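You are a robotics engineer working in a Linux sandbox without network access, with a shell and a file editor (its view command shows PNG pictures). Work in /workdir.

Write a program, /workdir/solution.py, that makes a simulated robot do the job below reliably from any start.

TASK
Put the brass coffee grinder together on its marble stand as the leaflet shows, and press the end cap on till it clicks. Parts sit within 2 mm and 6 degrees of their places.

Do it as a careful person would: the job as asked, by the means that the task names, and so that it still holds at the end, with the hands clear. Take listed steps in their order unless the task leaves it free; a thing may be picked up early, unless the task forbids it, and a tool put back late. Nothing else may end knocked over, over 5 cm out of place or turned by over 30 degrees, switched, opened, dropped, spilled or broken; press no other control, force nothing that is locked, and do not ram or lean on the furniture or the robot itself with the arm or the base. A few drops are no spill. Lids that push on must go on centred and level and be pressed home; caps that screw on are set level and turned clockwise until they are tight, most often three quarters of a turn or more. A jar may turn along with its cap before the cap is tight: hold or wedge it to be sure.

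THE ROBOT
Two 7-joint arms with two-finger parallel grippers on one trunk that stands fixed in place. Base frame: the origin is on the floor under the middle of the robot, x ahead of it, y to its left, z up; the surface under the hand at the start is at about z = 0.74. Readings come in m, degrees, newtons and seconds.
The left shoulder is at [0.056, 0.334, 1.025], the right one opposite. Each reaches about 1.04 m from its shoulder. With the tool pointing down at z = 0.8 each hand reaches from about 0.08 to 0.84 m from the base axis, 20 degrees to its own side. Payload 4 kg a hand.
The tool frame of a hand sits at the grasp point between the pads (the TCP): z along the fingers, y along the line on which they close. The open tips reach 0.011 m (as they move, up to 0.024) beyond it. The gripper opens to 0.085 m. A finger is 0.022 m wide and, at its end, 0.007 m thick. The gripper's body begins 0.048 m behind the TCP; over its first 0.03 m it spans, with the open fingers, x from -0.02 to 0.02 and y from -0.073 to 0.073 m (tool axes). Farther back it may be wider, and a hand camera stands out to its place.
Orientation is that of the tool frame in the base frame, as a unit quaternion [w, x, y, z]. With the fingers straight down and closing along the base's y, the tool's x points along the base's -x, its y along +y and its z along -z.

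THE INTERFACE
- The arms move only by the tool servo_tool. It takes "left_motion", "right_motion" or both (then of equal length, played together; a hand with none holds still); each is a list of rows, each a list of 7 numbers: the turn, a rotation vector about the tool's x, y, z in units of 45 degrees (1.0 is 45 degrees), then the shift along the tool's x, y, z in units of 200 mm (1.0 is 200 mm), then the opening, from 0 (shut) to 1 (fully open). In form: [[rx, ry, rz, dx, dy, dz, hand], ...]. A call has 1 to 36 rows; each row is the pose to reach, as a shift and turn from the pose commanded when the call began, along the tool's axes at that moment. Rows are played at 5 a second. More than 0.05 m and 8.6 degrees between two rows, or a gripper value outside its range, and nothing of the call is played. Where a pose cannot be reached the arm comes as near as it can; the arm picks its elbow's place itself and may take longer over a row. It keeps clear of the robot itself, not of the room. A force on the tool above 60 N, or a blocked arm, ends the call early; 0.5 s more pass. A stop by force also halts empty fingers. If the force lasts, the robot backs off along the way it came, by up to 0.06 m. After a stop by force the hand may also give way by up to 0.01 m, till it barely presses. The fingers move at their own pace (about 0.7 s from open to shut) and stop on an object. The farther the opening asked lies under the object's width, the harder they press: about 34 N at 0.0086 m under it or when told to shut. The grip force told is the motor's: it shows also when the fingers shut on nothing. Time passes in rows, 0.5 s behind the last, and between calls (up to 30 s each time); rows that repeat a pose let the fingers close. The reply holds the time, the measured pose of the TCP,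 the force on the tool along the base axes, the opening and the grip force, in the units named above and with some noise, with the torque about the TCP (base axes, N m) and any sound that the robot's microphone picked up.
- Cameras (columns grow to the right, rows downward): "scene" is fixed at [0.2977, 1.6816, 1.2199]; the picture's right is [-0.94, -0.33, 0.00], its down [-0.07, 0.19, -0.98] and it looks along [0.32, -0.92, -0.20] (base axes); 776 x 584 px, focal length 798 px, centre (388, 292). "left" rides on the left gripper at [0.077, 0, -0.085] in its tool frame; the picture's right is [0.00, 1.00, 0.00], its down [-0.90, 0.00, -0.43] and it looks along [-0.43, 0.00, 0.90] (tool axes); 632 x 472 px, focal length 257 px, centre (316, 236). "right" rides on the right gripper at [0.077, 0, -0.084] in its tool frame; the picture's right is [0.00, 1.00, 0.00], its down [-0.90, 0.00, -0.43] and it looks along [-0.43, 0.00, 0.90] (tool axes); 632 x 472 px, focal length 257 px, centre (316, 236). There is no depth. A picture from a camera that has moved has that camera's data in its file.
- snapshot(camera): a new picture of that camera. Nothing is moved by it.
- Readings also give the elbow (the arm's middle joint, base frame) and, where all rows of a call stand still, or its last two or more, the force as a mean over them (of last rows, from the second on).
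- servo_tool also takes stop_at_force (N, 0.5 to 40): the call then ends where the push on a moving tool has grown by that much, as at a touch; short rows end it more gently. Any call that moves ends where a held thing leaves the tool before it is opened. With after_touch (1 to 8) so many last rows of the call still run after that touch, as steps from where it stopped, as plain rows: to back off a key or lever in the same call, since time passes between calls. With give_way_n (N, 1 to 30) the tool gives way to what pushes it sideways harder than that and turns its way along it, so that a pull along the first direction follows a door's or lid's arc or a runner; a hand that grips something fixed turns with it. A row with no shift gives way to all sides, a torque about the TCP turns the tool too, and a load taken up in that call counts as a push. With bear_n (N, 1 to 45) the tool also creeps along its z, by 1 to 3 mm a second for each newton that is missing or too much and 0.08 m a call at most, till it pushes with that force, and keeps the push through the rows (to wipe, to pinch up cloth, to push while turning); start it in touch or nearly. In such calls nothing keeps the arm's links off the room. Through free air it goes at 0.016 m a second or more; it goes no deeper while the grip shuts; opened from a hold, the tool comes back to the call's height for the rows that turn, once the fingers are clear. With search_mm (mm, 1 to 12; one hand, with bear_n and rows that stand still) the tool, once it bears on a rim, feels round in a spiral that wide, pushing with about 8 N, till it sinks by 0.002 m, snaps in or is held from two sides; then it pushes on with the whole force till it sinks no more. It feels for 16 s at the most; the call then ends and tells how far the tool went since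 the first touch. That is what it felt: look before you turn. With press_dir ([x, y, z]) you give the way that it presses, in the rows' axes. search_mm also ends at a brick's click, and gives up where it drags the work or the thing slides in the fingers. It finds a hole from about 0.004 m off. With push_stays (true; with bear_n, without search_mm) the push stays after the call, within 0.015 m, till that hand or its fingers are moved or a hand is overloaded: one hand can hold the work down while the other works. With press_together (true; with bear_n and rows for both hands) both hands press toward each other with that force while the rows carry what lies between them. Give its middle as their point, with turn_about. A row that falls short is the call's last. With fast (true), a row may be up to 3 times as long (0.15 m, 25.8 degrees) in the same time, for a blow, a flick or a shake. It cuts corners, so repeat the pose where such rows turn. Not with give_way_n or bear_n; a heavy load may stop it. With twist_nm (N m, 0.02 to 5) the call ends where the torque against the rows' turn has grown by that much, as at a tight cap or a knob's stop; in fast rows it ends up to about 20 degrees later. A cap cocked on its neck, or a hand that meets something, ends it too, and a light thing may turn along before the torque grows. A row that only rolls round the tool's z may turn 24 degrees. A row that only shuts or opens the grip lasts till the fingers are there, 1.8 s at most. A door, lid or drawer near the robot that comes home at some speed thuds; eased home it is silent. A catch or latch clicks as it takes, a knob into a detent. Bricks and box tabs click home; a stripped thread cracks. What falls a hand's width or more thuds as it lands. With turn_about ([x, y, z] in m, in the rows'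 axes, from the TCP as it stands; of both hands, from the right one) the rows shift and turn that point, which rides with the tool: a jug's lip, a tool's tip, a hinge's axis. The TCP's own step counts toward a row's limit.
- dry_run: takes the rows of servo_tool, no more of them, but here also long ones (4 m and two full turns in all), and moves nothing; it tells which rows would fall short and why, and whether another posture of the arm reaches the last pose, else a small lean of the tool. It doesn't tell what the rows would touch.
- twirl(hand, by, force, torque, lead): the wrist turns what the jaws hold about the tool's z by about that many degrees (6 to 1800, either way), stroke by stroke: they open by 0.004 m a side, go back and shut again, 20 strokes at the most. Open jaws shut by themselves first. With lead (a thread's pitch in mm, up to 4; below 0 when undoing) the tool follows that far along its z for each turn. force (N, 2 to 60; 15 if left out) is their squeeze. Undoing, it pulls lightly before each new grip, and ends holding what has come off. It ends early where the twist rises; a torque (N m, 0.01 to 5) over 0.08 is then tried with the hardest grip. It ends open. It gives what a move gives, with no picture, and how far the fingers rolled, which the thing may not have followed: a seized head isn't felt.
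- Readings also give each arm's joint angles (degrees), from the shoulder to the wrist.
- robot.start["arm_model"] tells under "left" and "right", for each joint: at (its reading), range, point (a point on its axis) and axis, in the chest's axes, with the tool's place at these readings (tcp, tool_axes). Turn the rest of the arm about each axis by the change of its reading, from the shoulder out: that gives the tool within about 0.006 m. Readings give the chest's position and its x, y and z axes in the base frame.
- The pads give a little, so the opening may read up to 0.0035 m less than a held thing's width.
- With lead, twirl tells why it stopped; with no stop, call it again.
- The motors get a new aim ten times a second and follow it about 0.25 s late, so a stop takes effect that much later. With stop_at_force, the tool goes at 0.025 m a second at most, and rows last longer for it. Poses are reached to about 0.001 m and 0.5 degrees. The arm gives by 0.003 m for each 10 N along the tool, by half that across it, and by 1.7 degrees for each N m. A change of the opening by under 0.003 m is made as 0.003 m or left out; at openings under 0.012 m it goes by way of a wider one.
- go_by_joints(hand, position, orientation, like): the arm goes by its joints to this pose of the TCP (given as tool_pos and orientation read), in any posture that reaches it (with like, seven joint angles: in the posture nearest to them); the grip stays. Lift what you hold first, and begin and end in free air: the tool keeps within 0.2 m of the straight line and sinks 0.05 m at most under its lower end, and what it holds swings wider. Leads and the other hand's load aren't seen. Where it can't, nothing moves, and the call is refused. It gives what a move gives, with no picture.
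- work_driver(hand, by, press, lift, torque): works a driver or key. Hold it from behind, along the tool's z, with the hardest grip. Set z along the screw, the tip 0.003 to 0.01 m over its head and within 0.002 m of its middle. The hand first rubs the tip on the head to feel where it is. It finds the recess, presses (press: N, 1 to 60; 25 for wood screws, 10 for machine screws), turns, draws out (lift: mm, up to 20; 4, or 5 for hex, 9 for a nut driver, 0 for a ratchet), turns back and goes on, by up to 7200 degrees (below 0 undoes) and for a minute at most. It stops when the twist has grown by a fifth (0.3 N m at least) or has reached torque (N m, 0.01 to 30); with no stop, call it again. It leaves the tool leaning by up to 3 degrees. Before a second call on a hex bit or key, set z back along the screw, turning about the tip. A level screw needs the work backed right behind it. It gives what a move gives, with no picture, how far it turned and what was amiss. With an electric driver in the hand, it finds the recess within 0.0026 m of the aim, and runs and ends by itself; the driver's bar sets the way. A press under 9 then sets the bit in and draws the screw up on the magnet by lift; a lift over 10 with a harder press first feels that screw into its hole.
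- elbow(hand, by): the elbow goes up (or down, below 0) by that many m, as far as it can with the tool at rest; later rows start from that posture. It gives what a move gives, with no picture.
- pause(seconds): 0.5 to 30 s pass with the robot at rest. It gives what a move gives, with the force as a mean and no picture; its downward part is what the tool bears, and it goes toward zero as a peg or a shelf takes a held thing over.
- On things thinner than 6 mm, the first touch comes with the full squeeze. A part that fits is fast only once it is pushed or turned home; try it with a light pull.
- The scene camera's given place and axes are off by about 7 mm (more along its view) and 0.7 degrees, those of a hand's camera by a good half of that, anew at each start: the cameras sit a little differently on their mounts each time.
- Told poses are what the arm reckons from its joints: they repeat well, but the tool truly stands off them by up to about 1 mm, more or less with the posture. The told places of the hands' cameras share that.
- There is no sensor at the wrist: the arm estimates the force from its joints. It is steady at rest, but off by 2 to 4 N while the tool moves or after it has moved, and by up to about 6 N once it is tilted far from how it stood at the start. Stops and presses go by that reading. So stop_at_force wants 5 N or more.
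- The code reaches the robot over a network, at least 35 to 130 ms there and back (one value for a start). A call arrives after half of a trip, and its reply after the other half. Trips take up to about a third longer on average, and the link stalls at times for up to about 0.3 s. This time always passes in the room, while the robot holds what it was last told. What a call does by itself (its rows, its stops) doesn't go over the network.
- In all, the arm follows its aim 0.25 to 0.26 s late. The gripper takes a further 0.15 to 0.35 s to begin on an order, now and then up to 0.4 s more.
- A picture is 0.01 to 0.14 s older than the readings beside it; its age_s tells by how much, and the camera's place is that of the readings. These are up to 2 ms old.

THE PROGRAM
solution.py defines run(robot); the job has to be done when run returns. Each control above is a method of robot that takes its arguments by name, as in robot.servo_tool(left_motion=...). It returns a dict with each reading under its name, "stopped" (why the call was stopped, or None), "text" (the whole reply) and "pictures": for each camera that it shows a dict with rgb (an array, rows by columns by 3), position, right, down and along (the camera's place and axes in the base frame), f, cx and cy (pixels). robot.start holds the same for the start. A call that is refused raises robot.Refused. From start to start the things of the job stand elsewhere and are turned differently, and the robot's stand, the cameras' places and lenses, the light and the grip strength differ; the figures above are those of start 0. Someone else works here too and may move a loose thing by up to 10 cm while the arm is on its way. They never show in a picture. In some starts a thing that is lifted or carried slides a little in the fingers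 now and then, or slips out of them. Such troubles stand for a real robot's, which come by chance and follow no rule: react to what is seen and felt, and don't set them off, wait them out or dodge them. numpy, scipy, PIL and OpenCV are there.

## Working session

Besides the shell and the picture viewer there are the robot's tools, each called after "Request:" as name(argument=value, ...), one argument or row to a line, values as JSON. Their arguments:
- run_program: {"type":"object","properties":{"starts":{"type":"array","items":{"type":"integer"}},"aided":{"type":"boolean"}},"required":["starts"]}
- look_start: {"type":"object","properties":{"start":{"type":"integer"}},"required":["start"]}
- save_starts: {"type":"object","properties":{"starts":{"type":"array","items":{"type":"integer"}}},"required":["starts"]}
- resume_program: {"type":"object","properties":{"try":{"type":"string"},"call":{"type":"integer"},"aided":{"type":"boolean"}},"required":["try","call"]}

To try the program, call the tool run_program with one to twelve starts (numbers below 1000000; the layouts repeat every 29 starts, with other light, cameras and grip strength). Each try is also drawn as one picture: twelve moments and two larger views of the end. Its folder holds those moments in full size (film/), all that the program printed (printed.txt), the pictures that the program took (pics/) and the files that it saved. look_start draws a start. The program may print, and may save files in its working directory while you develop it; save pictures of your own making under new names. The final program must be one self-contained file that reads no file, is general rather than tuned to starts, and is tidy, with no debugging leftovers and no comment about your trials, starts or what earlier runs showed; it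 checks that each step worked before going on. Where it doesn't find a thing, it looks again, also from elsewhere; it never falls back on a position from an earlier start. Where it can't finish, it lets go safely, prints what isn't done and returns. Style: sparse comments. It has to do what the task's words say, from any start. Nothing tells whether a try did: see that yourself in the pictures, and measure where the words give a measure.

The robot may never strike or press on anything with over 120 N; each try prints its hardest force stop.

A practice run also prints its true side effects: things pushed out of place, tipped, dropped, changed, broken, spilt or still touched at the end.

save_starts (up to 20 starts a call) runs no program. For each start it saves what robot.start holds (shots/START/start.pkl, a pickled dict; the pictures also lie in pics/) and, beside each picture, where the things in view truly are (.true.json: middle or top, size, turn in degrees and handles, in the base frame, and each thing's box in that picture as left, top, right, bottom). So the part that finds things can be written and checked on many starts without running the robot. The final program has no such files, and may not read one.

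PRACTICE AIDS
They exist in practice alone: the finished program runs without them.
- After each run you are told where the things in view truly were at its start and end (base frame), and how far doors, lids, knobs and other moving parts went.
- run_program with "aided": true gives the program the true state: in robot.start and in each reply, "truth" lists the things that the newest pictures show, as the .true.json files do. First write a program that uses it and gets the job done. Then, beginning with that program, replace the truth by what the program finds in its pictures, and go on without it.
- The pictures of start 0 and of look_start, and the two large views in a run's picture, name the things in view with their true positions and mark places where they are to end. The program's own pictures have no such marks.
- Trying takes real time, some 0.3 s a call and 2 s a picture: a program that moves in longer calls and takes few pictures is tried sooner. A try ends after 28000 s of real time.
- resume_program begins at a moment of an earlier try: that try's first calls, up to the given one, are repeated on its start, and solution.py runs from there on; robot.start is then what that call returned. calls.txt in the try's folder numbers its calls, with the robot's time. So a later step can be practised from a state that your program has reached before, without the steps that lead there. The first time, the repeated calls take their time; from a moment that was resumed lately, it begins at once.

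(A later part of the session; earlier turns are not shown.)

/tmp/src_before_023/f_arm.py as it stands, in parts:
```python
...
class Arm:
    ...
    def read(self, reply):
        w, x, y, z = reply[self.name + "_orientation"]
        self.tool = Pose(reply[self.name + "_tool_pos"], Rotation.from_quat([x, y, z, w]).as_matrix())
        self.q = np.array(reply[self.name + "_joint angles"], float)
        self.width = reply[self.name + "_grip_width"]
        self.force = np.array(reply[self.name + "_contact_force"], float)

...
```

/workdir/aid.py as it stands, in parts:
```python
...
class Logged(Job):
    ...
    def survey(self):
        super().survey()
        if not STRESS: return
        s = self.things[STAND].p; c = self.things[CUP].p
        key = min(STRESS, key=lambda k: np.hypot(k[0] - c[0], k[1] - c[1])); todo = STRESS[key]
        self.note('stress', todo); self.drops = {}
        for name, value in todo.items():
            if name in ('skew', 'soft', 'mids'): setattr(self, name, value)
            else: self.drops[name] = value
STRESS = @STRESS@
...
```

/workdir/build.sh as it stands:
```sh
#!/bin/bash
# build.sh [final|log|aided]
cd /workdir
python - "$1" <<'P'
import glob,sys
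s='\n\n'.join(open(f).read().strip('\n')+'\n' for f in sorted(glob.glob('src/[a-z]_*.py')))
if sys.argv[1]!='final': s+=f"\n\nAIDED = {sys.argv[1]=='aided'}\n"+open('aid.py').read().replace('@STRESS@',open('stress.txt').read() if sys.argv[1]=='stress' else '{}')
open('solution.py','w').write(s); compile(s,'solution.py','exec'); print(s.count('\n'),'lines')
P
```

```bash
cd /workdir && cat src/h_plan.py src/i_find.py
```

```text
LEANS = (0, 15, 30, 45, 60, 75, 90, 105, 120, 135, 150, 165, 180, -15, -30, -45, -60, -75, -90, -120, -150)
RESTING_TILTS = (0, 15, 30, 45, 90, 180)
BACK_OFF, SHOVE = 0.065, 0.055
ALOFT = Pose([0.52, 0, 1.1])


def pad_places(grip, lean):
    """Places (ahead of the axis, up it) for the tips' middle, with the worth and the depth of each grip."""
    low, high = grip.band
    ups = np.arange(low - 0.008, high + 0.0081, max(0.5 * MM, (high - low) / 16))
    places = np.array(list(itertools.product(np.arange(-14, 14.1, 1) * MM, ups)))
    R = leaning(0, lean)[[0, 2]]
    touch = np.stack([0 * places[:, :1] + np.zeros(16), np.linspace(low, high, 16) + 0 * places[:, :1]], -1)
    across, along = np.moveaxis((touch - places[:, None]) @ R[:, [0, 2]], -1, 0)
    margin = np.minimum(0.011 - np.abs(across), np.minimum(-along, 0.035 + along))
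    worth = np.minimum(1, np.clip(margin / 0.004, 0, 1).mean(1) * (high - low) / min(high - low, 0.018))
    worth += 0.2 * ramp(margin.max(1), 0, 0.009) - 0.5 * np.abs(places[:, 1] - low) - np.abs(across.mean(1))
    order = np.argsort(-worth)[:(margin.max(1) > 1.2 * MM).sum()]
    return places[order], worth[order], places[order, 1] - 0.011 * abs(np.sin(np.radians(lean)))


class Planner(Rig):
    """Chooses grasps, and the poses in which a held part is put down."""

    def grasps(self, grip, pose, to_seat):
        """Tool poses in the part's frame that keep the hand off the surface, with costs and keys to their kind."""
        centres, halves = hand_boxes(grip.width)
        halves[4:] += 3 * MM
        corners = (centres[:, None] + halves[:, None] * CORNERS).reshape(-1, 3) - fingertip(grip.width) * EZ
        stack_top = self.seat(grip).p[2] + grip.band[0] + 3 * MM if to_seat and self.over_stand(pose.p) else 0
        out = []
        for lean in LEANS:
            places, worth, lowest = pad_places(grip, lean)
            if to_seat:
                places, worth, lowest = (values[lowest >= grip.lowest] for values in (places, worth, lowest))
            for heading in HEADINGS:
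                R = leaning(heading, lean)
                if (pose.R @ R)[2, 2] > -0.2:
                    continue
                tips = grip.at + places[:, :1] * toward(heading) + places[:, 1:] * EZ
                hand = corners @ (pose.R @ R).T
                hand = pose.to_world(tips)[:, None] + hand[hand[:, 2] < hand[:, 2].min() + 0.013]
                over_arm = grip.part is CRANK and abs(R[0, 1]) > 0.3
                room = (hand[..., 2] - np.maximum(stack_top, self.floor(hand))).min(1)
                free = np.flatnonzero((room > -0.2 * MM) & (lowest > (4.5 * MM if over_arm else -1)))
                if len(free):
                    k = free[0]
                    cost = 3 * (1.2 - worth[k]) + (abs(lean - grip.lean) / 45 + (lean < 0) if to_seat else 0)
                    key = lean, tuple(places[k].round(4)), heading % grip.period if grip.period else 0
                    out.append((cost, Pose(tips[k] - fingertip(grip.width) * R[:, 2], R), key))
        return out

    def surroundings(self, part, pose):
        """Points on the other things, without those of the surface that the part rests on."""
        points = self.obstacles(part)
        return points[points[:, 2] > pose.to_world(part.hull)[:, 2].min() + 2.5 * MM]

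    def can_take(self, grip, pose, grasp, points):
        tool, own = pose @ grasp, grasp.to_local(grip.part.hull)
        centres, halves = hand_boxes(grip.width)
        if box_gap(own, centres[4:], halves[4:]) < 3 * MM or box_gap(own, centres[:4], halves[:4]) < -0.6 * MM:
            return False
        if self.gap(tool, grip.width, points) < 2.5 * MM:
            return False
        points = np.vstack([points, pose.to_world(grip.part.hull)])
        return all(self.gap(tool + -back * tool.axis, grip.wide, points) > 2.5 * MM + back / 8
                   for back in np.linspace(0, BACK_OFF, 4))

    def choose_grasp(self, grip, pose, destination):
        """The best hand, grasp and posture for which destination(arm, grip, part in hand) finds a way."""
        grasps = self.grasps(grip, pose, destination == self.seating)
        if not grasps:
            return None
        tools, options = [pose @ grasp for _, grasp, _ in grasps], []
        for arm in self.arms:
            postures, strain = arm.solve(tools)
            for earlier in [R for hand, R in self.tried if hand is arm]:
                strain += [np.trace(earlier.T @ tool.R) > 2.7 for tool in tools]
            options += [(strain[k] + grasps[k][0], k, arm, postures[k]) for k in np.flatnonzero(np.isfinite(strain))]
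        points, takeable, ways, best, least = self.surroundings(grip.part, pose), {}, {}, None, np.inf
        for cost, k, arm, posture in sorted(options, key=lambda option: option[0]):
            if cost + 0.2 > least:
                break
            _, grasp, key = grasps[k]
            if k not in takeable:
                takeable[k] = self.can_take(grip, pose, grasp, points)
            if not takeable[k]:
                continue
            if (arm, key) not in ways:
                ways[arm, key] = destination(arm, grip, grasp.inverse())
            way = ways[arm, key]
            if way and cost + way[0] < least:
                near = tools[k] + -BACK_OFF * tools[k].axis
                postures = arm.chain.follow(posture, [near, tools[k] + 0.04 * EZ])
                if postures:
                    best, least = (arm, grip, grasp, near, postures[0]), cost + way[0]
        return best

    def plan_grasp(self, step, pose):
        """A grasp that will do for the seat; else one to hand the part over with, or to lay it elsewhere."""
        plan = self.choose_grasp(step, pose, self.seating)
        if plan is None:
            passing = functools.partial(self.passing, step, self.takeovers(step))
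            plan = self.choose_grasp(SPARE_GRIPS.get(step.part, step), pose, passing)
        if plan is None:
            plan = self.choose_grasp(step, pose, functools.partial(self.resting, self.free_spots(step, pose.p)[:24:8]))
        return plan

    def easiest(self, paths, width, points, extra=0.0, margin=0.005):
        """Of several paths of the tool, the one that is easiest to follow: the arm, the path and its first posture."""
        options = []
        for arm in self.arms if paths else []:
            postures, costs = arm.solve([path[0] for path in paths])
            options += [option for option in zip(costs + extra, [arm] * len(paths), paths, postures)
                        if np.isfinite(option[0])]
        for _, arm, path, posture in sorted(options, key=lambda option: option[0]):
            sweep = [a.blend(b, t) for a, b in zip(path, path[1:]) for t in (0, 0.33, 0.67, 1)]
            if all(self.gap(tool, width, points) > margin for tool in sweep) and arm.chain.follow(posture, path):
                return arm, path, posture
        raise Trouble("neither hand can get there")

    def shoving(self, part, pose):
        """A way for shut fingers to push a part to where it has more room."""
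        hull, middle = pose.to_world(part.hull), pose.to_world(part.middle)
        points, paths, costs = self.surroundings(part, pose), [], []
        tree, tip = cKDTree(points), np.r_[middle[:2], hull[:, 2].min() + 2 * MM]
        for heading in HEADINGS:
            way = toward(heading)
            room = [tree.query(hull[::3] + length * way)[0].min() for length in np.linspace(0, SHOVE, 6)]
            if min(room) < min(room[0] - 1.5 * MM, 4 * MM) or self.table_room(middle + SHOVE * way) < 0.06:
                continue
            for across, lean in itertools.product(range(0, 360, 45), (0, 25, 50)):
                R = leaning(heading + across, lean)
                tool = Pose(tip + 0.011 * abs(R[2, 0]) * EZ - fingertip(0) * R[:, 2], R)
                back = next((back for back in np.arange(0.012, 0.1, 0.003)
                             if box_gap((tool + -back * way).to_local(hull[::3]), *hand_boxes(0)) > 4 * MM), 0.1)
                first, last = tool + -back * way, tool + (SHOVE + 4 * MM - back) * way
                paths.append([first + -BACK_OFF * tool.axis, first, last, last + -BACK_OFF * tool.axis])
                costs.append(2 * (across % 90 > 0) - 100 * min(room[-1], 0.04) + 10 * abs((middle + SHOVE * way)[0] - 0.58))
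        return self.easiest(paths, 0, points, np.array(costs), 1.5 * MM)

    def seat(self, step):
        return self.things[STAND] + step.seat * EZ

    def clear_height(self, step):
        """How far over its seat a part's foot is clear of all that stands on the stand."""
        top = TIP[1] * MM if SPINDLE in self.placed else step.guides[0][1]
        return top + 0.012 - step.seat

    def lowering(self, arm, grip, in_hand, parts, rise, points, extra=0.0):
        """Of the part's poses, the easiest that the hand can come down to and leave: cost, pose, postures."""
        tools = [part @ in_hand.inverse() for part in parts]
        postures, costs = arm.solve([tool + rise * EZ for tool in tools])
        costs = costs + extra + arm.solve(tools)[1] / 2
        for k in np.argsort(costs)[:np.isfinite(costs).sum()]:
            tool, loose = tools[k], grip.width + 0.014
            left = np.vstack([points, parts[k].to_world(grip.part.hull)])
            if (all(self.gap(tool + h * EZ, grip.width, points) > -0.4 * MM for h in np.linspace(0, rise, 7))
                    and self.gap(tool, loose, points) > 2 * MM
                    and all(self.gap(tool + -b * tool.axis, loose, left) > 2 * MM for b in (0.02, 0.04, BACK_OFF))):
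                path = arm.chain.follow(postures[k], [tool + rise / 2 * EZ, tool, tool + -BACK_OFF * tool.axis])
                if path:
                    return costs[k], parts[k], [postures[k]] + path
        return None

    def seating(self, arm, step, in_hand):
        """A way to bring the held part down on its seat. The crank is to point to the right."""
        seat = self.seat(step) + step.drop * EZ
        if step.period:
            yaws = -90 + np.arange(0, 360, step.period)
        else:
            yaws = HEADINGS - bearing(np.cross(EZ, in_hand.R[1]))
        parts = [Pose(seat.p, spin(EZ, yaw)) for yaw in yaws]
        return self.lowering(arm, step, in_hand, parts, self.clear_height(step) + 0.012, self.obstacles(step.part))

    def takeovers(self, step):
        """The grasps of a part in the air that would do for its seat, with cost and hand, the best first."""
        ways, out = {}, []
        for (cost, grasp, key), arm in itertools.product(self.grasps(step, ALOFT, True), self.arms):
            if (arm, key) not in ways:
                ways[arm, key] = self.seating(arm, step, grasp.inverse())
            if ways[arm, key]:
                out.append((cost + ways[arm, key][0], arm, grasp))
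        return sorted(out, key=lambda option: option[0])

    def passing(self, step, takeovers, giver, grip, in_hand):
        """A way to hand the part over: cost, the taker's grasp, the part's pose and both postures."""
        held, taker = in_hand.inverse(), self.other(giver)
        points = np.vstack([self.hand_points(ALOFT @ held, width) for width in (grip.width, grip.wide)])
        options = ((cost, grasp) for cost, arm, grasp in takeovers if arm is taker
                   and angle(grasp.axis, held.axis) > 105 and self.can_take(step, ALOFT, grasp, points))
        for cost, grasp in itertools.islice(options, 6):
            level = swing(grasp.axis - held.axis, giver.side * EY)
            parts = [Pose(ALOFT.p - R @ step.part.middle, R) for R in spin(EY, HEADINGS) @ level]
            (giving, strain), (taking, more) = giver.solve([part @ held for part in parts]), taker.solve(
                [part @ (grasp + -2 * BACK_OFF * grasp.axis) for part in parts])
            for k in np.argsort(strain + more)[:np.isfinite(strain + more).sum()]:
                if (taker.chain.follow(taking[k], [parts[k] @ grasp])
                        and giver.chain.follow(giving[k], [parts[k] @ (held + -2 * BACK_OFF * held.axis)])):
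                    return (cost + strain[k] + more[k]) / 4, grasp, parts[k], giving[k], taking[k]
        return None

    def free_spots(self, grip, near):
        """Level places with room for the hand, the nearest first."""
        spots = np.array([[x, y, 0] for x in np.arange(0.44, 0.76, 0.02) for y in np.arange(-0.44, 0.45, 0.02)])
        spots[:, 2] = self.ground(spots)
        reach = grip.part.reach + 0.015
        level = np.all([self.floor(spots + reach * toward(h)) == spots[:, 2] for h in range(0, 360, 45)], 0)
        points = self.obstacles(grip.part, BOARD)[::5, :2]
        room = np.array([np.linalg.norm(points - spot[:2], axis=1).min() for spot in spots])
        cost = np.linalg.norm(flat(spots - near), axis=1) + 6 * np.maximum(0, 0.11 - room) + abs(spots[:, 0] - 0.58)
        usable = level & (room > reach + 0.01) & (self.table_room(spots) > reach + 0.04)
        return spots[usable][np.argsort(cost[usable])]

    def resting(self, spots, arm, grip, in_hand):
        """A way to put the held part down on a free spot, as nearly upright as the hand allows."""
        closing, points = unit(flat(in_hand.R[1])), self.obstacles(grip.part)
        for k, tilt in enumerate((94,) if grip.part is SPINDLE else RESTING_TILTS):
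            for spot in spots:
                parts = []
                for R in spin(closing, [tilt, -tilt] if tilt % 180 else [tilt]):
                    rise = (0.5 * MM - (grip.part.hull @ R[2]).min()) * EZ
                    if (R @ in_hand.R.T)[2, 2] < -0.15:
                        parts += [Pose(spot + rise - flat(S @ grip.part.middle), S) for S in spin(EZ, HEADINGS) @ R]
                way = parts and self.lowering(arm, grip, in_hand, parts, 0.04, points, 1.8 * k)
                if way:
                    return way
        return None
SEARCH_ORDER = [STAND, CUP, BARREL, BLACK, COPPER, RING, LID, CRANK, SPINDLE, COLLAR, CAP]
SWEEPS = {"left": (0.5, 0.32, 0.14), "right": (-0.54, -0.37, -0.2, -0.03)}
FAINT, LIKELY, SURE = 0.22, 0.55, 0.8


def mosaic(views, points, mix):
    """The mean of what the views show at the points, and how many of them do."""
    total = sum(sample(view.paint(mix), view.project(points)) for view in views)
    return total[..., 0] / (total[..., 1] + 0.01), total[..., 1]


def nearest_views(views, point):
    views = [view for view in views if in_sight(view, point[None])[0]]
    return sorted(views, key=lambda view: np.linalg.norm(view.camera.p - point))[:3]


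def best_of(options):
    return max(options, key=lambda option: option[0], default=(0, None))


class Finder(Planner):
    """Finds the things on the table."""

    def overview(self, arm, ys, x=0.6):
        views, arm.opening = [], 0 if arm.held else FULL_OPEN
        for y in ys:
            tool = Pose([x, y, 0.99], leaning(-80 * arm.side, 0))
            if self.gap(tool, FULL_OPEN, self.obstacles()) < 0.028:
                tool = tool + 0.04 * EZ
            self.travel(arm, tool)
            views.append(self.look(arm))
        return views

    def survey(self):
        """Passes each camera over its half of the table, calibrates it and finds what is there."""
        self.clutter, views = grid((300, 700, 0), 20) + [0.65, 0, TABLE + 0.165], []
        for k, arm in enumerate(self.arms):
            own = self.overview(arm, SWEEPS[arm.name])
            arm.mount = calibrate(own)
            for view in own:
                view.camera = view.hands[k][0] @ arm.mount
            views += own
            self.park(arm)
        self.things[BOARD] = self.find_board(views)
        self.things[HOLDER] = self.things[BOARD] @ HOLDER_ON_BOARD
        for shape in SEARCH_ORDER:
            self.search(views, shape)
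        self.clutter = self.find_clutter(views)

    def find_board(self, views):
        pose, shifts = Pose([0.68, 0, TABLE]), grid((130, 200, 0), 2.5)
        outline = BOARD.outline(EZ, 0.03)
        outline, scores = outline[outline[:, 2] > BOARD.height - MM], 0
        for k, sign in itertools.product((0, 1), (-1, 1)):
            edge = outline[np.isclose(outline[:, k] * sign, BOARD.boxes[1][0, k])]
            scores += sweep(views, pose.to_world(edge[:, :3]), edge[:, 3:6], shifts, 1.0)
        return fit(views, BOARD, pose + shifts[scores.argmax()], freedom([3, 3, 0], 0, 1))

    def find_clutter(self, views):
        """Points on the leaflet, which leans back behind the board, and on coloured packets beside it."""
        wall = grid((0, 420, 130), 20) + [0.165, 0, 0.13]
        wall[:, 0] += 0.38 * wall[:, 2]
        points = self.table_grid()
        tops = points + 0.022 * EZ
        vivid = mosaic(views, tops, dict(vivid=1))[0] > 0.6
        vivid = cv2.morphologyEx(vivid.astype(np.uint8), cv2.MORPH_OPEN, np.ones((3, 3))) > 0
        tops = tops[vivid & (points[..., 2] == TABLE) & (points[..., 1] < self.things[BOARD].p[1])][::2]
        for shape, pose in self.occluders():
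            tops = tops[np.linalg.norm(flat(tops - pose.to_world(shape.middle)), axis=1) > shape.reach + 0.02]
        return np.vstack([self.things[BOARD].to_world(wall), tops])

    def table_grid(self):
        """Places on and around the board."""
        x, y = np.meshgrid(np.arange(-0.42, 0.19, 0.004), np.arange(-0.7, 0.45, 0.004), indexing="ij")
        points = self.things[BOARD].to_world(np.dstack([x, y, 0 * x]))
        points[..., 2] = self.floor(points)
        return points

    def likely_spots(self, views, shape, near, reach):
        """The places that are most of the part's colour and not taken by something else."""
        points = self.table_grid() + min(shape.height / 2, shape.radius) * EZ
        paint, seen = mosaic(views, points, shape.patches[0][0])
        seen = np.minimum(seen, 1) * (self.table_room(points) > 0)
        size = shape.radius / 0.004 * (1.2 if shape is CRANK else 0.6)
        inner, outer = (cv2.GaussianBlur(paint * seen, (0, 0), s) / (cv2.GaussianBlur(seen, (0, 0), s) + 0.05)
                        for s in (size, 2.5 * size))
        heat = inner - outer
        if shape is STAND:
            around = toward(np.arange(0, 360, 20))
            rims = np.vstack([around * 0.061, around * 0.0245]) + 0.015 * EZ
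            heat = 0.2 * heat + sweep(views, rims, np.cross(EZ, flat(rims)) * 20, points, 2.0)
        peaks = (heat == cv2.dilate(heat, np.ones((9, 9)))) & (heat > 0.02) & (seen > 0.5)
        peaks &= np.linalg.norm(flat(points - near), axis=2) < reach
        spots = points[peaks][np.argsort(-heat[peaks])]
        return [spot for spot in spots[:60] if not self.taken(shape, spot)][:16]

    def taken(self, shape, point):
        if shape in self.last_seen and np.linalg.norm(flat(self.clutter - point), axis=1).min() < 7 * MM:
            return True
        others = [] if shape is STAND else self.occluders(shape, HOLDER)
        return any(solid.outside(pose.to_local(point)) < 3 * MM for other, pose in others for solid in other.solids)

    def board_edge(self, point):
        """How far a point is inside the board's nearest edge, and the way out over it."""
        board = self.things[BOARD]
        local = board.to_local(point)[:2]
        inside = BOARD.boxes[1][0, :2] - np.abs(local)
        k = inside.argmin()
        return inside[k], np.sign(local[k]) * board.R[:, k]

    def stances(self, shape, spot):
        """The ways a part can stand, lean on the board's edge or lie at a spot, in groups."""
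        def resting(R, floor=None):
            pose = Pose(spot - R @ shape.middle, R)
            hull = pose.to_world(shape.hull)
            return pose + -(hull[:, 2] - (floor or self.floor(hull))).min() * EZ

        inside, outward = self.board_edge(spot)
        floors = [TABLE, TABLE + BOARD.height] if abs(inside) < 0.012 else [self.floor(spot)]
        yaws = np.arange(-180, 180, 7.5 if shape in (CRANK, SPINDLE) else 15)
        upright = spin(EZ, yaws if shape is CRANK else [0])
        rolls = {CRANK: (90, -90), SPINDLE: (94,)}.get(shape, (90,))
        groups = [[resting(R, floor) for R in upright for floor in floors if shape is not SPINDLE]]
        if -np.abs(shape.hull[:, :2]).max() - 0.012 < inside < 0.008 and shape is not SPINDLE:
            tilts = (12,) if shape in (CRANK, STAND) else (12, 24, 36, 48)
            groups.append([resting(spin(np.cross(EZ, outward), tilt) @ R) for R in upright for tilt in tilts])
        if shape is not STAND:
            groups.append([resting(spin(EZ, yaw) @ spin(EX, roll), self.floor(spot)) for yaw in yaws for roll in rolls])
        if shape not in (STAND, SPINDLE, COLLAR):
            over = spin(EY, -14 * (shape is CRANK)) @ spin(EX, 180)
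            groups.append([resting(R @ over, self.floor(spot)) for R in upright])
        return groups

    def snap(self, views, shape, pose, shifts):
        """Fits a part near a pose; returns a score and the pose."""
        others = [other for other in self.occluders(shape) if np.linalg.norm(other[1].p - pose.p) < 0.15]
        scores = slide(views, [(shape, pose)], shifts, others) + 0.5 * contrast(views, shape, pose, shifts)
        pose = pose + shifts[scores.argmax()]
        if min(pose.tilt, 180 - pose.tilt) < 0.1:
            pose = fit(views, shape, pose, freedom([3, 3, 0.1], 0, 8 * (shape is CRANK)), others)
        else:
            pose = fit(views, shape, pose, freedom(3, 6, 8), others)
            foot = shape.hull[(shape.hull @ pose.R[2]).argmin()]
            sight, over = pose.to_world(foot) - views[0].camera.p, pose.to_world(foot)[2] - TABLE
            over -= BOARD.height * (over > BOARD.height / 2)
            if abs(over) < 5 * MM:
                pose = fit(views, shape, pose + -sight * over / sight[2], freedom([3, 3, 0.1], 4, 4), others, (2, 1.5), foot)
        return likeness(views, shape, pose, others), pose

    def identify(self, views, shape, spot):
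        """The best fitting stance of the part about a spot: score and pose."""
        views, found = nearest_views(views, spot), []
        for k, group in enumerate(self.stances(shape, spot) if views else []):
            tried = []
            for pose in group:
                shifts = grid((16, 16, 0), 4) if shape.radius > 0.02 else grid((6, 6, 0), 3)
                if shape in (CRANK, SPINDLE):
                    along = flat(pose.R @ shape.middle if shape is SPINDLE else pose.R[:, 0] * shape.middle[0])
                    shifts = np.vstack([shifts + t * along for t in np.linspace(-1, 1, 7)])
                scores = contrast(views, shape, pose, shifts)
                tried.append((scores.max(), pose + shifts[scores.argmax()]))
            for colours, pose in sorted(tried, key=lambda option: -option[0])[:4]:
                if colours > 0.05:
                    score, pose = self.snap(views, shape, pose, grid((5, 5, 0), 1))
                    found.append((score - 0.04 * (k > 0) - 0.03 * (pose.tilt > 120), pose))
        return best_of(found)

    def on_stack(self, views, step):
        """The best fit of a part that may have fallen on its seat or hang askew over it: score and pose."""
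        seat, found = self.seat(step).p, []
        views = nearest_views(views, seat + step.part.height * EZ)
        leans = [(0.2, 0)] + [(3 if step.part is SPINDLE else 12, heading) for heading in range(0, 360, 45)]
        for tilt, heading in leans if views else []:
            pose = Pose(seat + 8 * MM * EZ, spin(toward(heading), tilt) @ spin(EZ, -90))
            score, pose = self.snap(views, step.part, pose, grid((6, 6, 8), 1.5))
            found.append((score - 0.003 * pose.tilt + 0.3 * (step.part is SPINDLE), pose))
        return best_of(found)

    def search(self, views, shape, near=np.zeros(3), reach=9.0, enough=LIKELY):
        """Looks for a part in the views, and notes it if it is there."""
        found = []
        if shape is SPINDLE and shape not in self.dropped:
            score, pose = self.snap(views, shape, self.things[HOLDER], grid((8, 8, 0), 1))
            found.append((score + 0.6 * (score > FAINT), pose))
        if shape in self.dropped and self.over_stand(near):
            found.append(self.on_stack(views, next(step for step in STEPS if step.part is shape)))
        for k, spot in enumerate(self.likely_spots(views, shape, near, reach)):
            if best_of(found)[0] > SURE + 0.15 * (k < 3 and shape is not SPINDLE):
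                break
            score, pose = self.identify(views, shape, spot)
            if pose and not self.taken(shape, pose.to_world(shape.middle)):
                found.append((score, pose))
        score, pose = best_of(found)
        self.note('search', shape.name, [(round(float(s), 2), p.to_world(shape.middle)) for s, p in found])
        if score > enough:
            self.remember(shape, pose)

    def confirm(self, shape, arm):
        """Takes a close look at a part; returns its pose, or None where it is gone."""
        views, last = [self.look(arm)], self.things[shape]
        score, pose = self.snap(views, shape, last, grid((6, 6, 0), 1))
        self.note('confirm', shape.name, round(score, 2), (pose.p - last.p) * 1000, round(pose.tilt))
        self.forget(shape)
        score += 0.35 * (shape is SPINDLE and last.tilt < 45)
        if score < SURE:
            self.search(views, shape, last.p, 0.15, max(score + 0.1, LIKELY))
        if shape not in self.things and score > LIKELY:
            self.remember(shape, pose)
        return self.things.get(shape)

    def locate(self, shape):
        """Where the part is; if that isn't known, it looks again from ever more places."""
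        near, views = self.last_seen.get(shape, np.array([0.6, 0, 0])), []
        for attempt, (x, enough) in enumerate(((np.clip(near[0], 0.5, 0.65), 0.7), (0.6, 0.7), (0.46, 0.65), (0.68, LIKELY))):
            if shape in self.things:
                break
            for arm in self.arms:
                ys = np.array(SWEEPS[arm.name]) + 0.04 * (attempt - 1) * arm.side
                if attempt == 0:
                    ys = near[1] + arm.side * np.array([0.1, -0.02]) if near[1] * arm.side > 0 else []
                for y in ys:
                    with contextlib.suppress(Trouble):
                        views += self.overview(arm, [y], x)
            if views:
                self.search(views, shape, near, 9.0 if attempt else 0.16, enough)
        if shape not in self.things:
            raise Trouble(f"the {shape.name} is nowhere to be seen")
        return self.things[shape]
```

```bash
cd /workdir && ls shots/2009 shots/2009/pics shots/80/pics; python - <<'P'
import cv2,glob,numpy as np
ims=[]
for s in ('2009','80'):
    row=[]
    for c in ('left','right'):
        f=glob.glob(f'shots/{s}/pics/*{c}.png')[0]
        im=cv2.imread(f); row.append(im); print(s,c,im.mean(), (im.min(2)>=250).mean())
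    ims.append(np.hstack(row))
cv2.imwrite('pics/overexp.png',np.vstack(ims))
P
ls runs | tail -8; cat summ.py
```

```text
shots/2009:
pics
start.pkl

shots/2009/pics:
000_left.json
000_left.png
000_left.true.json
000_right.json
000_right.png
000_right.true.json
000_scene.json
000_scene.png
000_scene.true.json

shots/80/pics:
000_left.json
000_left.png
000_left.true.json
000_right.json
000_right.png
000_right.true.json
000_scene.json
000_scene.png
000_scene.true.json
2009 left 144.5921509600944 0.004445129800472002
2009 right 213.6225338357291 0.5070263891868698
80 left 162.34042676821855 0.06864473825359364
80 right 252.59064243188158 0.953326137095044
023_start20
023_start5
024_start1
024_start10
024_start15
024_start18
024_start20
024_start5
import re,sys,glob
for p in sorted(glob.glob(f'runs/{sys.argv[1]}/notes.txt')):
    out=[]; al=0; push=None
    for l in open(p):
        l=re.sub(r'^\[\d+ \d+s\] ','',l.rstrip()); w=l.split()
        if not w: continue
        if w[0]=='align': al+=1; continue
        if w[0]=='push': push=(push or 0)+1; last=l; continue
        if w[0]=='eased': out.append(f"P{push}/{last.split()[-1].strip(']') if push else 0}N"); push=None; continue
        if w[0]=='=====': out.append('|'+w[1][:4]); al=0
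        elif w[0]=='plan': out.append(('' if 'True' in w else '*')+('L' if 'left' in w else 'R')+w[w.index('True' if 'True' in w else 'False')+1])
        elif w[0]=='lowered': out.append(f'a{al}>{float(w[1]):.0f}'); al=0
        elif w[0]=='entered' and (w[1]!='0'): out.append(f'e{w[1]}')
        elif w[0]=='pushed': out.append(f'>{float(w[1]):.0f}')
        elif w[0]=='TROUBLE': out.append('!'+('slip' if 'slipped' in l else 'grasp' if 'close on' in l else 'unseen' if 'to be seen' in l else 'ref' if 'refused' in l else l[8:]))
        elif w[0]=='TRUE':
            m=re.search(r'\[(.*)\] z (\S+) tilt (\S+) yaw (\S+)',l); x,y=map(float,m[1].split()); z,t,yaw=float(m[2]),float(m[3]),float(m[4])
            if 'crank' in l: out.append(f'yaw{yaw:.0f}')
            elif 'spindle' in l and abs((yaw+45)%90-45)>3: out.append(f'yaw{yaw:.0f}')
            if 'crank' not in l and (max(abs(x),abs(y))>2.1 or abs(z)>1.1 or t>2): out.append(f'TRUE({x:.0f},{y:.0f},{z:.0f},t{t:.0f})')
        elif w[0] in ('shove','aim','DROP','handover'): out.append(w[0])
        elif w[0]=='drag': out.append('drag')
    print(p.split('/')[1][4:],' '.join(out))
```

View /workdir/pics/overexp.png

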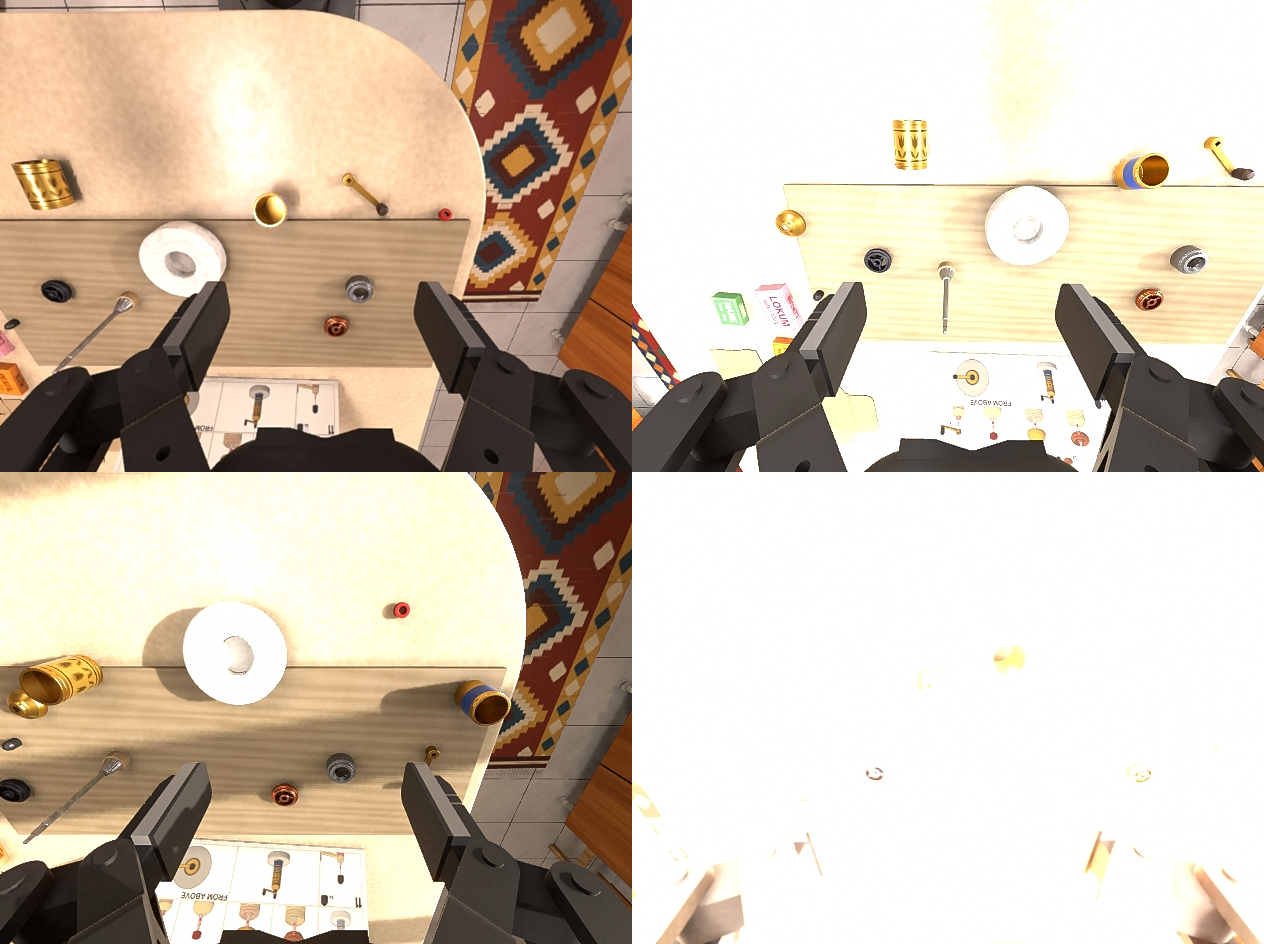

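```bash
cd /workdir && python - <<'P'
s=open('aid.py').read()
s=s.replace("todo = STRESS[key]\n","todo = STRESS[key]\n        if np.hypot(key[0] - c[0], key[1] - c[1]) > 0.005: return\n")
open('aid.py','w').write(s)
P
./build.sh stress
```

```text
2151 lines
```

Request:
run_program(
  starts=[80,2009,10,17,27,28],
  aided=true,
)

```text
start 80: the program ran to its end; ended at 706 s after 372 calls; force stops 0; side effects: none; picture: runs/028_start80/film.png
truly, at the start (base frame, m): marble stand middle [0.499, 0.129, 0.764], turned 49.0 degrees; grinder cup middle [0.558, 0.446, 0.777], turned 139.0 degrees; black bearing middle [0.73, -0.277, 0.76], turned -145.0 degrees; burr spindle middle [0.67, -0.085, 0.827], turned -90.0 degrees; burr ring middle [0.681, 0.269, 0.764], turned -162.0 degrees; grinder barrel middle [0.524, -0.083, 0.783], turned -11.0 degrees; copper bearing middle [0.739, 0.177, 0.76], turned -10.0 degrees; domed lid middle [0.572, -0.18, 0.762], turned 47.0 degrees; red collar middle [0.447, 0.337, 0.744], turned 28.0 degrees; grinder crank middle [0.685, 0.407, 0.766], turned -5.0 degrees; end cap middle [0.638, -0.234, 0.761], turned 179.0 degrees; grinder board middle [0.685, 0.075, 0.753], turned -90.0 degrees
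truly, at the end (base frame, m): marble stand middle [0.561, 0.053, 0.767], turned 45.0 degrees; grinder cup middle [0.56, 0.053, 0.789], turned 145.0 degrees; black bearing middle [0.76, -0.349, 0.76], turned -144.0 degrees; burr spindle middle [0.697, -0.159, 0.827], turned -95.0 degrees; burr ring middle [0.7, 0.196, 0.764], turned -161.0 degrees; grinder barrel middle [0.551, -0.16, 0.783], turned -10.0 degrees; copper bearing middle [0.76, 0.105, 0.76], turned -9.0 degrees; domed lid middle [0.6, -0.255, 0.762], turned 48.0 degrees; red collar middle [0.447, 0.337, 0.744], turned 28.0 degrees; grinder crank middle [0.702, 0.335, 0.766], turned -3.0 degrees; end cap middle [0.668, -0.308, 0.761], turned 180.0 degrees; grinder board middle [0.709, 0.001, 0.753], turned -89.0 degrees; grinder leaflet middle [0.984, 0.109, 0.873], turned -93.0 degrees
truly, parts that move: brown mailer left inner wall turns from 90 (shut) to 0 (open) degrees: 0 at the start, 0 to 0 on the way, 0 at the end; brown mailer left wall top turns from 90 (shut) to 0 (open) degrees: 0 at the start, 0 to 0 on the way, 0 at the end
Trying again: the cup slipped out of the fingers
Trying again: the cup slipped out of the fingers
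Trying again: the black bearing is nowhere to be seen
Trying again: the black bearing is nowhere to be seen
Trying again: the black bearing is nowhere to be seen
Trying again: the black bearing is nowhere to be seen
Trying again: the black bearing is nowhere to be seen
Trying again: the black bearing is nowhere to be seen
KeyboardInterrupt
placed 1 clicked False cpu 219

start 2009: the program ran to its end; ended at 545 s after 467 calls; force stops 0; side effects: none; picture: runs/028_start2009/film.png
truly, at the start (base frame, m): marble stand middle [0.582, -0.111, 0.767], turned -28.0 degrees; grinder cup middle [0.496, 0.038, 0.77], turned 59.0 degrees; black bearing middle [0.649, -0.353, 0.76], turned -80.0 degrees; burr spindle middle [0.67, -0.235, 0.827], turned -90.0 degrees; burr ring middle [0.642, 0.173, 0.764], turned -108.0 degrees; grinder barrel middle [0.46, -0.285, 0.762], turned -91.0 degrees; copper bearing middle [0.728, 0.136, 0.76], turned 27.0 degrees; domed lid middle [0.583, -0.489, 0.762], turned 162.0 degrees; red collar middle [0.511, 0.297, 0.749], turned 66.0 degrees; grinder crank middle [0.479, 0.173, 0.754], turned 50.0 degrees; end cap middle [0.726, -0.473, 0.761], turned -29.0 degrees; grinder board middle [0.685, -0.075, 0.753], turned -90.0 degrees
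truly, at the end (base frame, m): marble stand middle [0.582, -0.111, 0.767], turned -28.0 degrees; grinder cup middle [0.582, -0.111, 0.789], turned 85.0 degrees; black bearing middle [0.582, -0.112, 0.816], turned -49.0 degrees; burr ring middle [0.582, -0.111, 0.832], turned -117.0 degrees; grinder barrel middle [0.582, -0.11, 0.869], turned -152.0 degrees; copper bearing middle [0.582, -0.111, 0.902], turned 9.0 degrees; domed lid middle [0.582, -0.111, 0.916], turned -157.0 degrees; red collar middle [0.582, -0.111, 0.931], turned 137.0 degrees; grinder crank middle [0.584, -0.144, 0.948], turned -88.0 degrees; end cap middle [0.582, -0.111, 0.958], turned -28.0 degrees
truly, parts that move: brown mailer left inner wall turns from 90 (shut) to 0 (open) degrees: 0 at the start, 0 to 0 on the way, 0 at the end; brown mailer left lid wing turns from 90 (shut) to 0 (open) degrees: 0 at the start, 0 to 0 on the way, 0 at the end
placed 10 clicked True cpu 70

start 10: the program ran to its end; ended at 618 s after 454 calls; force stops 0; side effects: none; picture: runs/028_start10/film.png
truly, at the start (base frame, m): marble stand middle [0.535, 0.053, 0.767], turned -106.0 degrees; grinder cup middle [0.553, 0.2, 0.777], turned -132.0 degrees; black bearing middle [0.737, -0.069, 0.76], turned -169.0 degrees; burr spindle middle [0.67, -0.085, 0.827], turned -90.0 degrees; burr ring middle [0.763, 0.328, 0.764], turned -93.0 degrees; grinder barrel middle [0.575, -0.099, 0.783], turned 136.0 degrees; copper bearing middle [0.67, 0.203, 0.76], turned -74.0 degrees; domed lid middle [0.561, -0.315, 0.762], turned -56.0 degrees; red collar middle [0.707, 0.468, 0.756], turned 149.0 degrees; grinder crank middle [0.488, 0.349, 0.761], turned 32.0 degrees;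 end cap middle [0.741, -0.198, 0.761], turned 117.0 degrees; grinder board middle [0.685, 0.075, 0.753], turned -90.0 degrees
truly, at the end (base frame, m): marble stand middle [0.535, 0.053, 0.767], turned -106.0 degrees; grinder cup middle [0.535, 0.052, 0.789], turned -133.0 degrees; black bearing middle [0.535, 0.053, 0.816], turned 162.0 degrees; burr ring middle [0.534, 0.054, 0.832], turned -146.0 degrees; grinder barrel middle [0.535, 0.054, 0.869], turned 135.0 degrees; copper bearing middle [0.535, 0.053, 0.902], turned -95.0 degrees; domed lid middle [0.535, 0.053, 0.916], turned -26.0 degrees; red collar middle [0.535, 0.052, 0.931], turned 118.0 degrees; grinder crank middle [0.535, 0.019, 0.947], turned -90.0 degrees; end cap middle [0.535, 0.052, 0.958], turned 165.0 degrees
truly, parts that move: brown mailer left inner wall turns from 90 (shut) to 0 (open) degrees: 0 at the start, 0 to 0 on the way, 0 at the end; brown mailer left wall top turns from 90 (shut) to 0 (open) degrees: 0 at the start, 0 to 0 on the way, 0 at the end; brown mailer left lid wing turns from 90 (shut) to 0 (open) degrees: 0 at the start, 0 to 0 on the way, 0 at the end
Trying again: the black bearing slipped out of the fingers
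Trying again: the copper bearing slipped out of the fingers
Trying again: the crank slipped out of the fingers
Trying again: the crank slipped out of the fingers
Trying again: the end cap slipped out of the fingers
placed 10 clicked True cpu 94

start 17: the program ran to its end; ended at 487 s after 466 calls; force stops 0; side effects: none; picture: runs/028_start17/film.png
truly, at the start (base frame, m): marble stand middle [0.54, -0.025, 0.763], turned -26.0 degrees; grinder cup middle [0.713, 0.335, 0.777], turned -64.0 degrees; black bearing middle [0.794, -0.173, 0.76], turned -156.0 degrees; burr spindle middle [0.72, -0.135, 0.827], turned -90.0 degrees; burr ring middle [0.688, 0.258, 0.764], turned -179.0 degrees; grinder barrel middle [0.544, -0.202, 0.776], turned 87.0 degrees; copper bearing middle [0.789, 0.234, 0.76], turned -34.0 degrees; domed lid middle [0.637, -0.388, 0.762], turned -166.0 degrees; red collar middle [0.519, 0.094, 0.744], turned -49.0 degrees; grinder crank middle [0.545, 0.208, 0.762], turned 147.0 degrees; end cap middle [0.698, -0.273, 0.761], turned 115.0 degrees; grinder board middle [0.735, 0.025, 0.753], turned -90.0 degrees
truly, at the end (base frame, m): marble stand middle [0.506, -0.023, 0.755], turned -24.0 degrees; grinder cup middle [0.506, -0.024, 0.777], turned -110.0 degrees; black bearing middle [0.506, -0.024, 0.804], turned -95.0 degrees; burr ring middle [0.506, -0.024, 0.82], turned 166.0 degrees; grinder barrel middle [0.506, -0.024, 0.857], turned 73.0 degrees; copper bearing middle [0.506, -0.024, 0.89], turned -92.0 degrees; domed lid middle [0.506, -0.024, 0.904], turned 179.0 degrees; red collar middle [0.506, -0.023, 0.919], turned -50.0 degrees; grinder crank middle [0.505, -0.056, 0.936],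 turned -90.0 degrees; end cap middle [0.506, -0.023, 0.946], turned 101.0 degrees
truly, parts that move: brown mailer left lid wing turns from 90 (shut) to 0 (open) degrees: 0 at the start, 0 to 0 on the way, 0 at the end; brown mailer left inner wall turns from 90 (shut) to 0 (open) degrees: 0 at the start, 0 to 0 on the way, 0 at the end
placed 10 clicked True cpu 73

start 27: the program ran to its end; ended at 580 s after 503 calls; force stops 0; side effects: none; picture: runs/028_start27/film.png
truly, at the start (base frame, m): marble stand middle [0.547, -0.022, 0.767], turned -116.0 degrees; grinder cup middle [0.564, 0.402, 0.777], turned -157.0 degrees; black bearing middle [0.741, -0.249, 0.76], turned 94.0 degrees; burr spindle middle [0.67, -0.085, 0.827], turned -90.0 degrees; burr ring middle [0.739, 0.326, 0.764], turned 123.0 degrees; grinder barrel middle [0.467, -0.236, 0.763], turned -79.0 degrees; copper bearing middle [0.716, 0.237, 0.76], turned 110.0 degrees; domed lid middle [0.56, -0.332, 0.762], turned -17.0 degrees; red collar middle [0.658, 0.358, 0.756], turned 139.0 degrees; grinder crank middle [0.493, 0.298, 0.761], turned -141.0 degrees; end cap middle [0.672, -0.301, 0.761], turned 171.0 degrees
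truly, at the end (base frame, m): marble stand middle [0.547, -0.022, 0.767], turned -116.0 degrees; grinder cup middle [0.548, -0.023, 0.789], turned -172.0 degrees; black bearing middle [0.547, -0.022, 0.816], turned -29.0 degrees; burr ring middle [0.547, -0.022, 0.832], turned 91.0 degrees; grinder barrel middle [0.547, -0.023, 0.869], turned -77.0 degrees; copper bearing middle [0.547, -0.023, 0.902], turned 97.0 degrees; domed lid middle [0.547, -0.023, 0.916], turned -47.0 degrees; red collar middle [0.547, -0.023, 0.931], turned 141.0 degrees; grinder crank middle [0.547, -0.055, 0.948], turned -90.0 degrees; end cap middle [0.547, -0.022, 0.958], turned 23.0 degrees
truly, parts that move: brown mailer left inner wall turns from 90 (shut) to 0 (open) degrees: 0 at the start, 0 to 0 on the way, 0 at the end; brown mailer left wall top turns from 90 (shut) to 0 (open) degrees: 0 at the start, 0 to 0 on the way, 0 at the end; brown mailer left lid wing turns from 90 (shut) to 0 (open) degrees: 0 at the start, 0 to 0 on the way, 0 at the end
Trying again: the end cap slipped out of the fingers
placed 10 clicked True cpu 68

start 28: the program ran to its end; ended at 550 s after 506 calls; force stops 0; side effects: none; picture: runs/028_start28/film.png
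truly, at the start (base frame, m): marble stand middle [0.625, 0.075, 0.767], turned -90.0 degrees; grinder cup middle [0.503, 0.172, 0.772], turned -51.0 degrees; black bearing middle [0.727, -0.103, 0.76], turned -90.0 degrees; burr spindle middle [0.67, -0.085, 0.827], turned -90.0 degrees; burr ring middle [0.748, 0.157, 0.764], turned 36.0 degrees; grinder barrel middle [0.615, -0.295, 0.783], turned 174.0 degrees; copper bearing middle [0.738, 0.243, 0.76], turned 57.0 degrees; domed lid middle [0.521, 0.016, 0.762], turned 87.0 degrees; red collar middle [0.637, 0.366, 0.756], turned -93.0 degrees; grinder crank middle [0.625, 0.468, 0.766], turned 148.0 degrees; end cap middle [0.707, -0.304, 0.761], turned -10.0 degrees; grinder board middle [0.685, 0.075, 0.753], turned -90.0 degrees
truly, at the end (base frame, m): marble stand middle [0.625, 0.075, 0.767], turned -90.0 degrees; grinder cup middle [0.626, 0.075, 0.789], turned -2.0 degrees; black bearing middle [0.625, 0.075, 0.816], turned 164.0 degrees; burr ring middle [0.625, 0.075, 0.832], turned 21.0 degrees; grinder barrel middle [0.625, 0.075, 0.869], turned 175.0 degrees; copper bearing middle [0.625, 0.075, 0.902], turned 39.0 degrees; domed lid middle [0.625, 0.075, 0.916], turned 118.0 degrees; red collar middle [0.626, 0.075, 0.931], turned -136.0 degrees; grinder crank middle [0.625, 0.042, 0.948], turned -90.0 degrees; end cap middle [0.625, 0.075, 0.958], turned 18.0 degrees
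truly, parts that move: brown mailer left inner wall turns from 90 (shut) to 0 (open) degrees: 0 at the start, 0 to 0 on the way, 0 at the end; brown mailer left wall top turns from 90 (shut) to 0 (open) degrees: 0 at the start, 0 to 0 on the way, 0 at the end; brown mailer left lid wing turns from 90 (shut) to 0 (open) degrees: 0 at the start, 0 to 0 on the way, 0 at the end
Trying again: the right arm has no clear way
Trying again: the right arm has no clear way
placed 10 clicked True cpu 76
```

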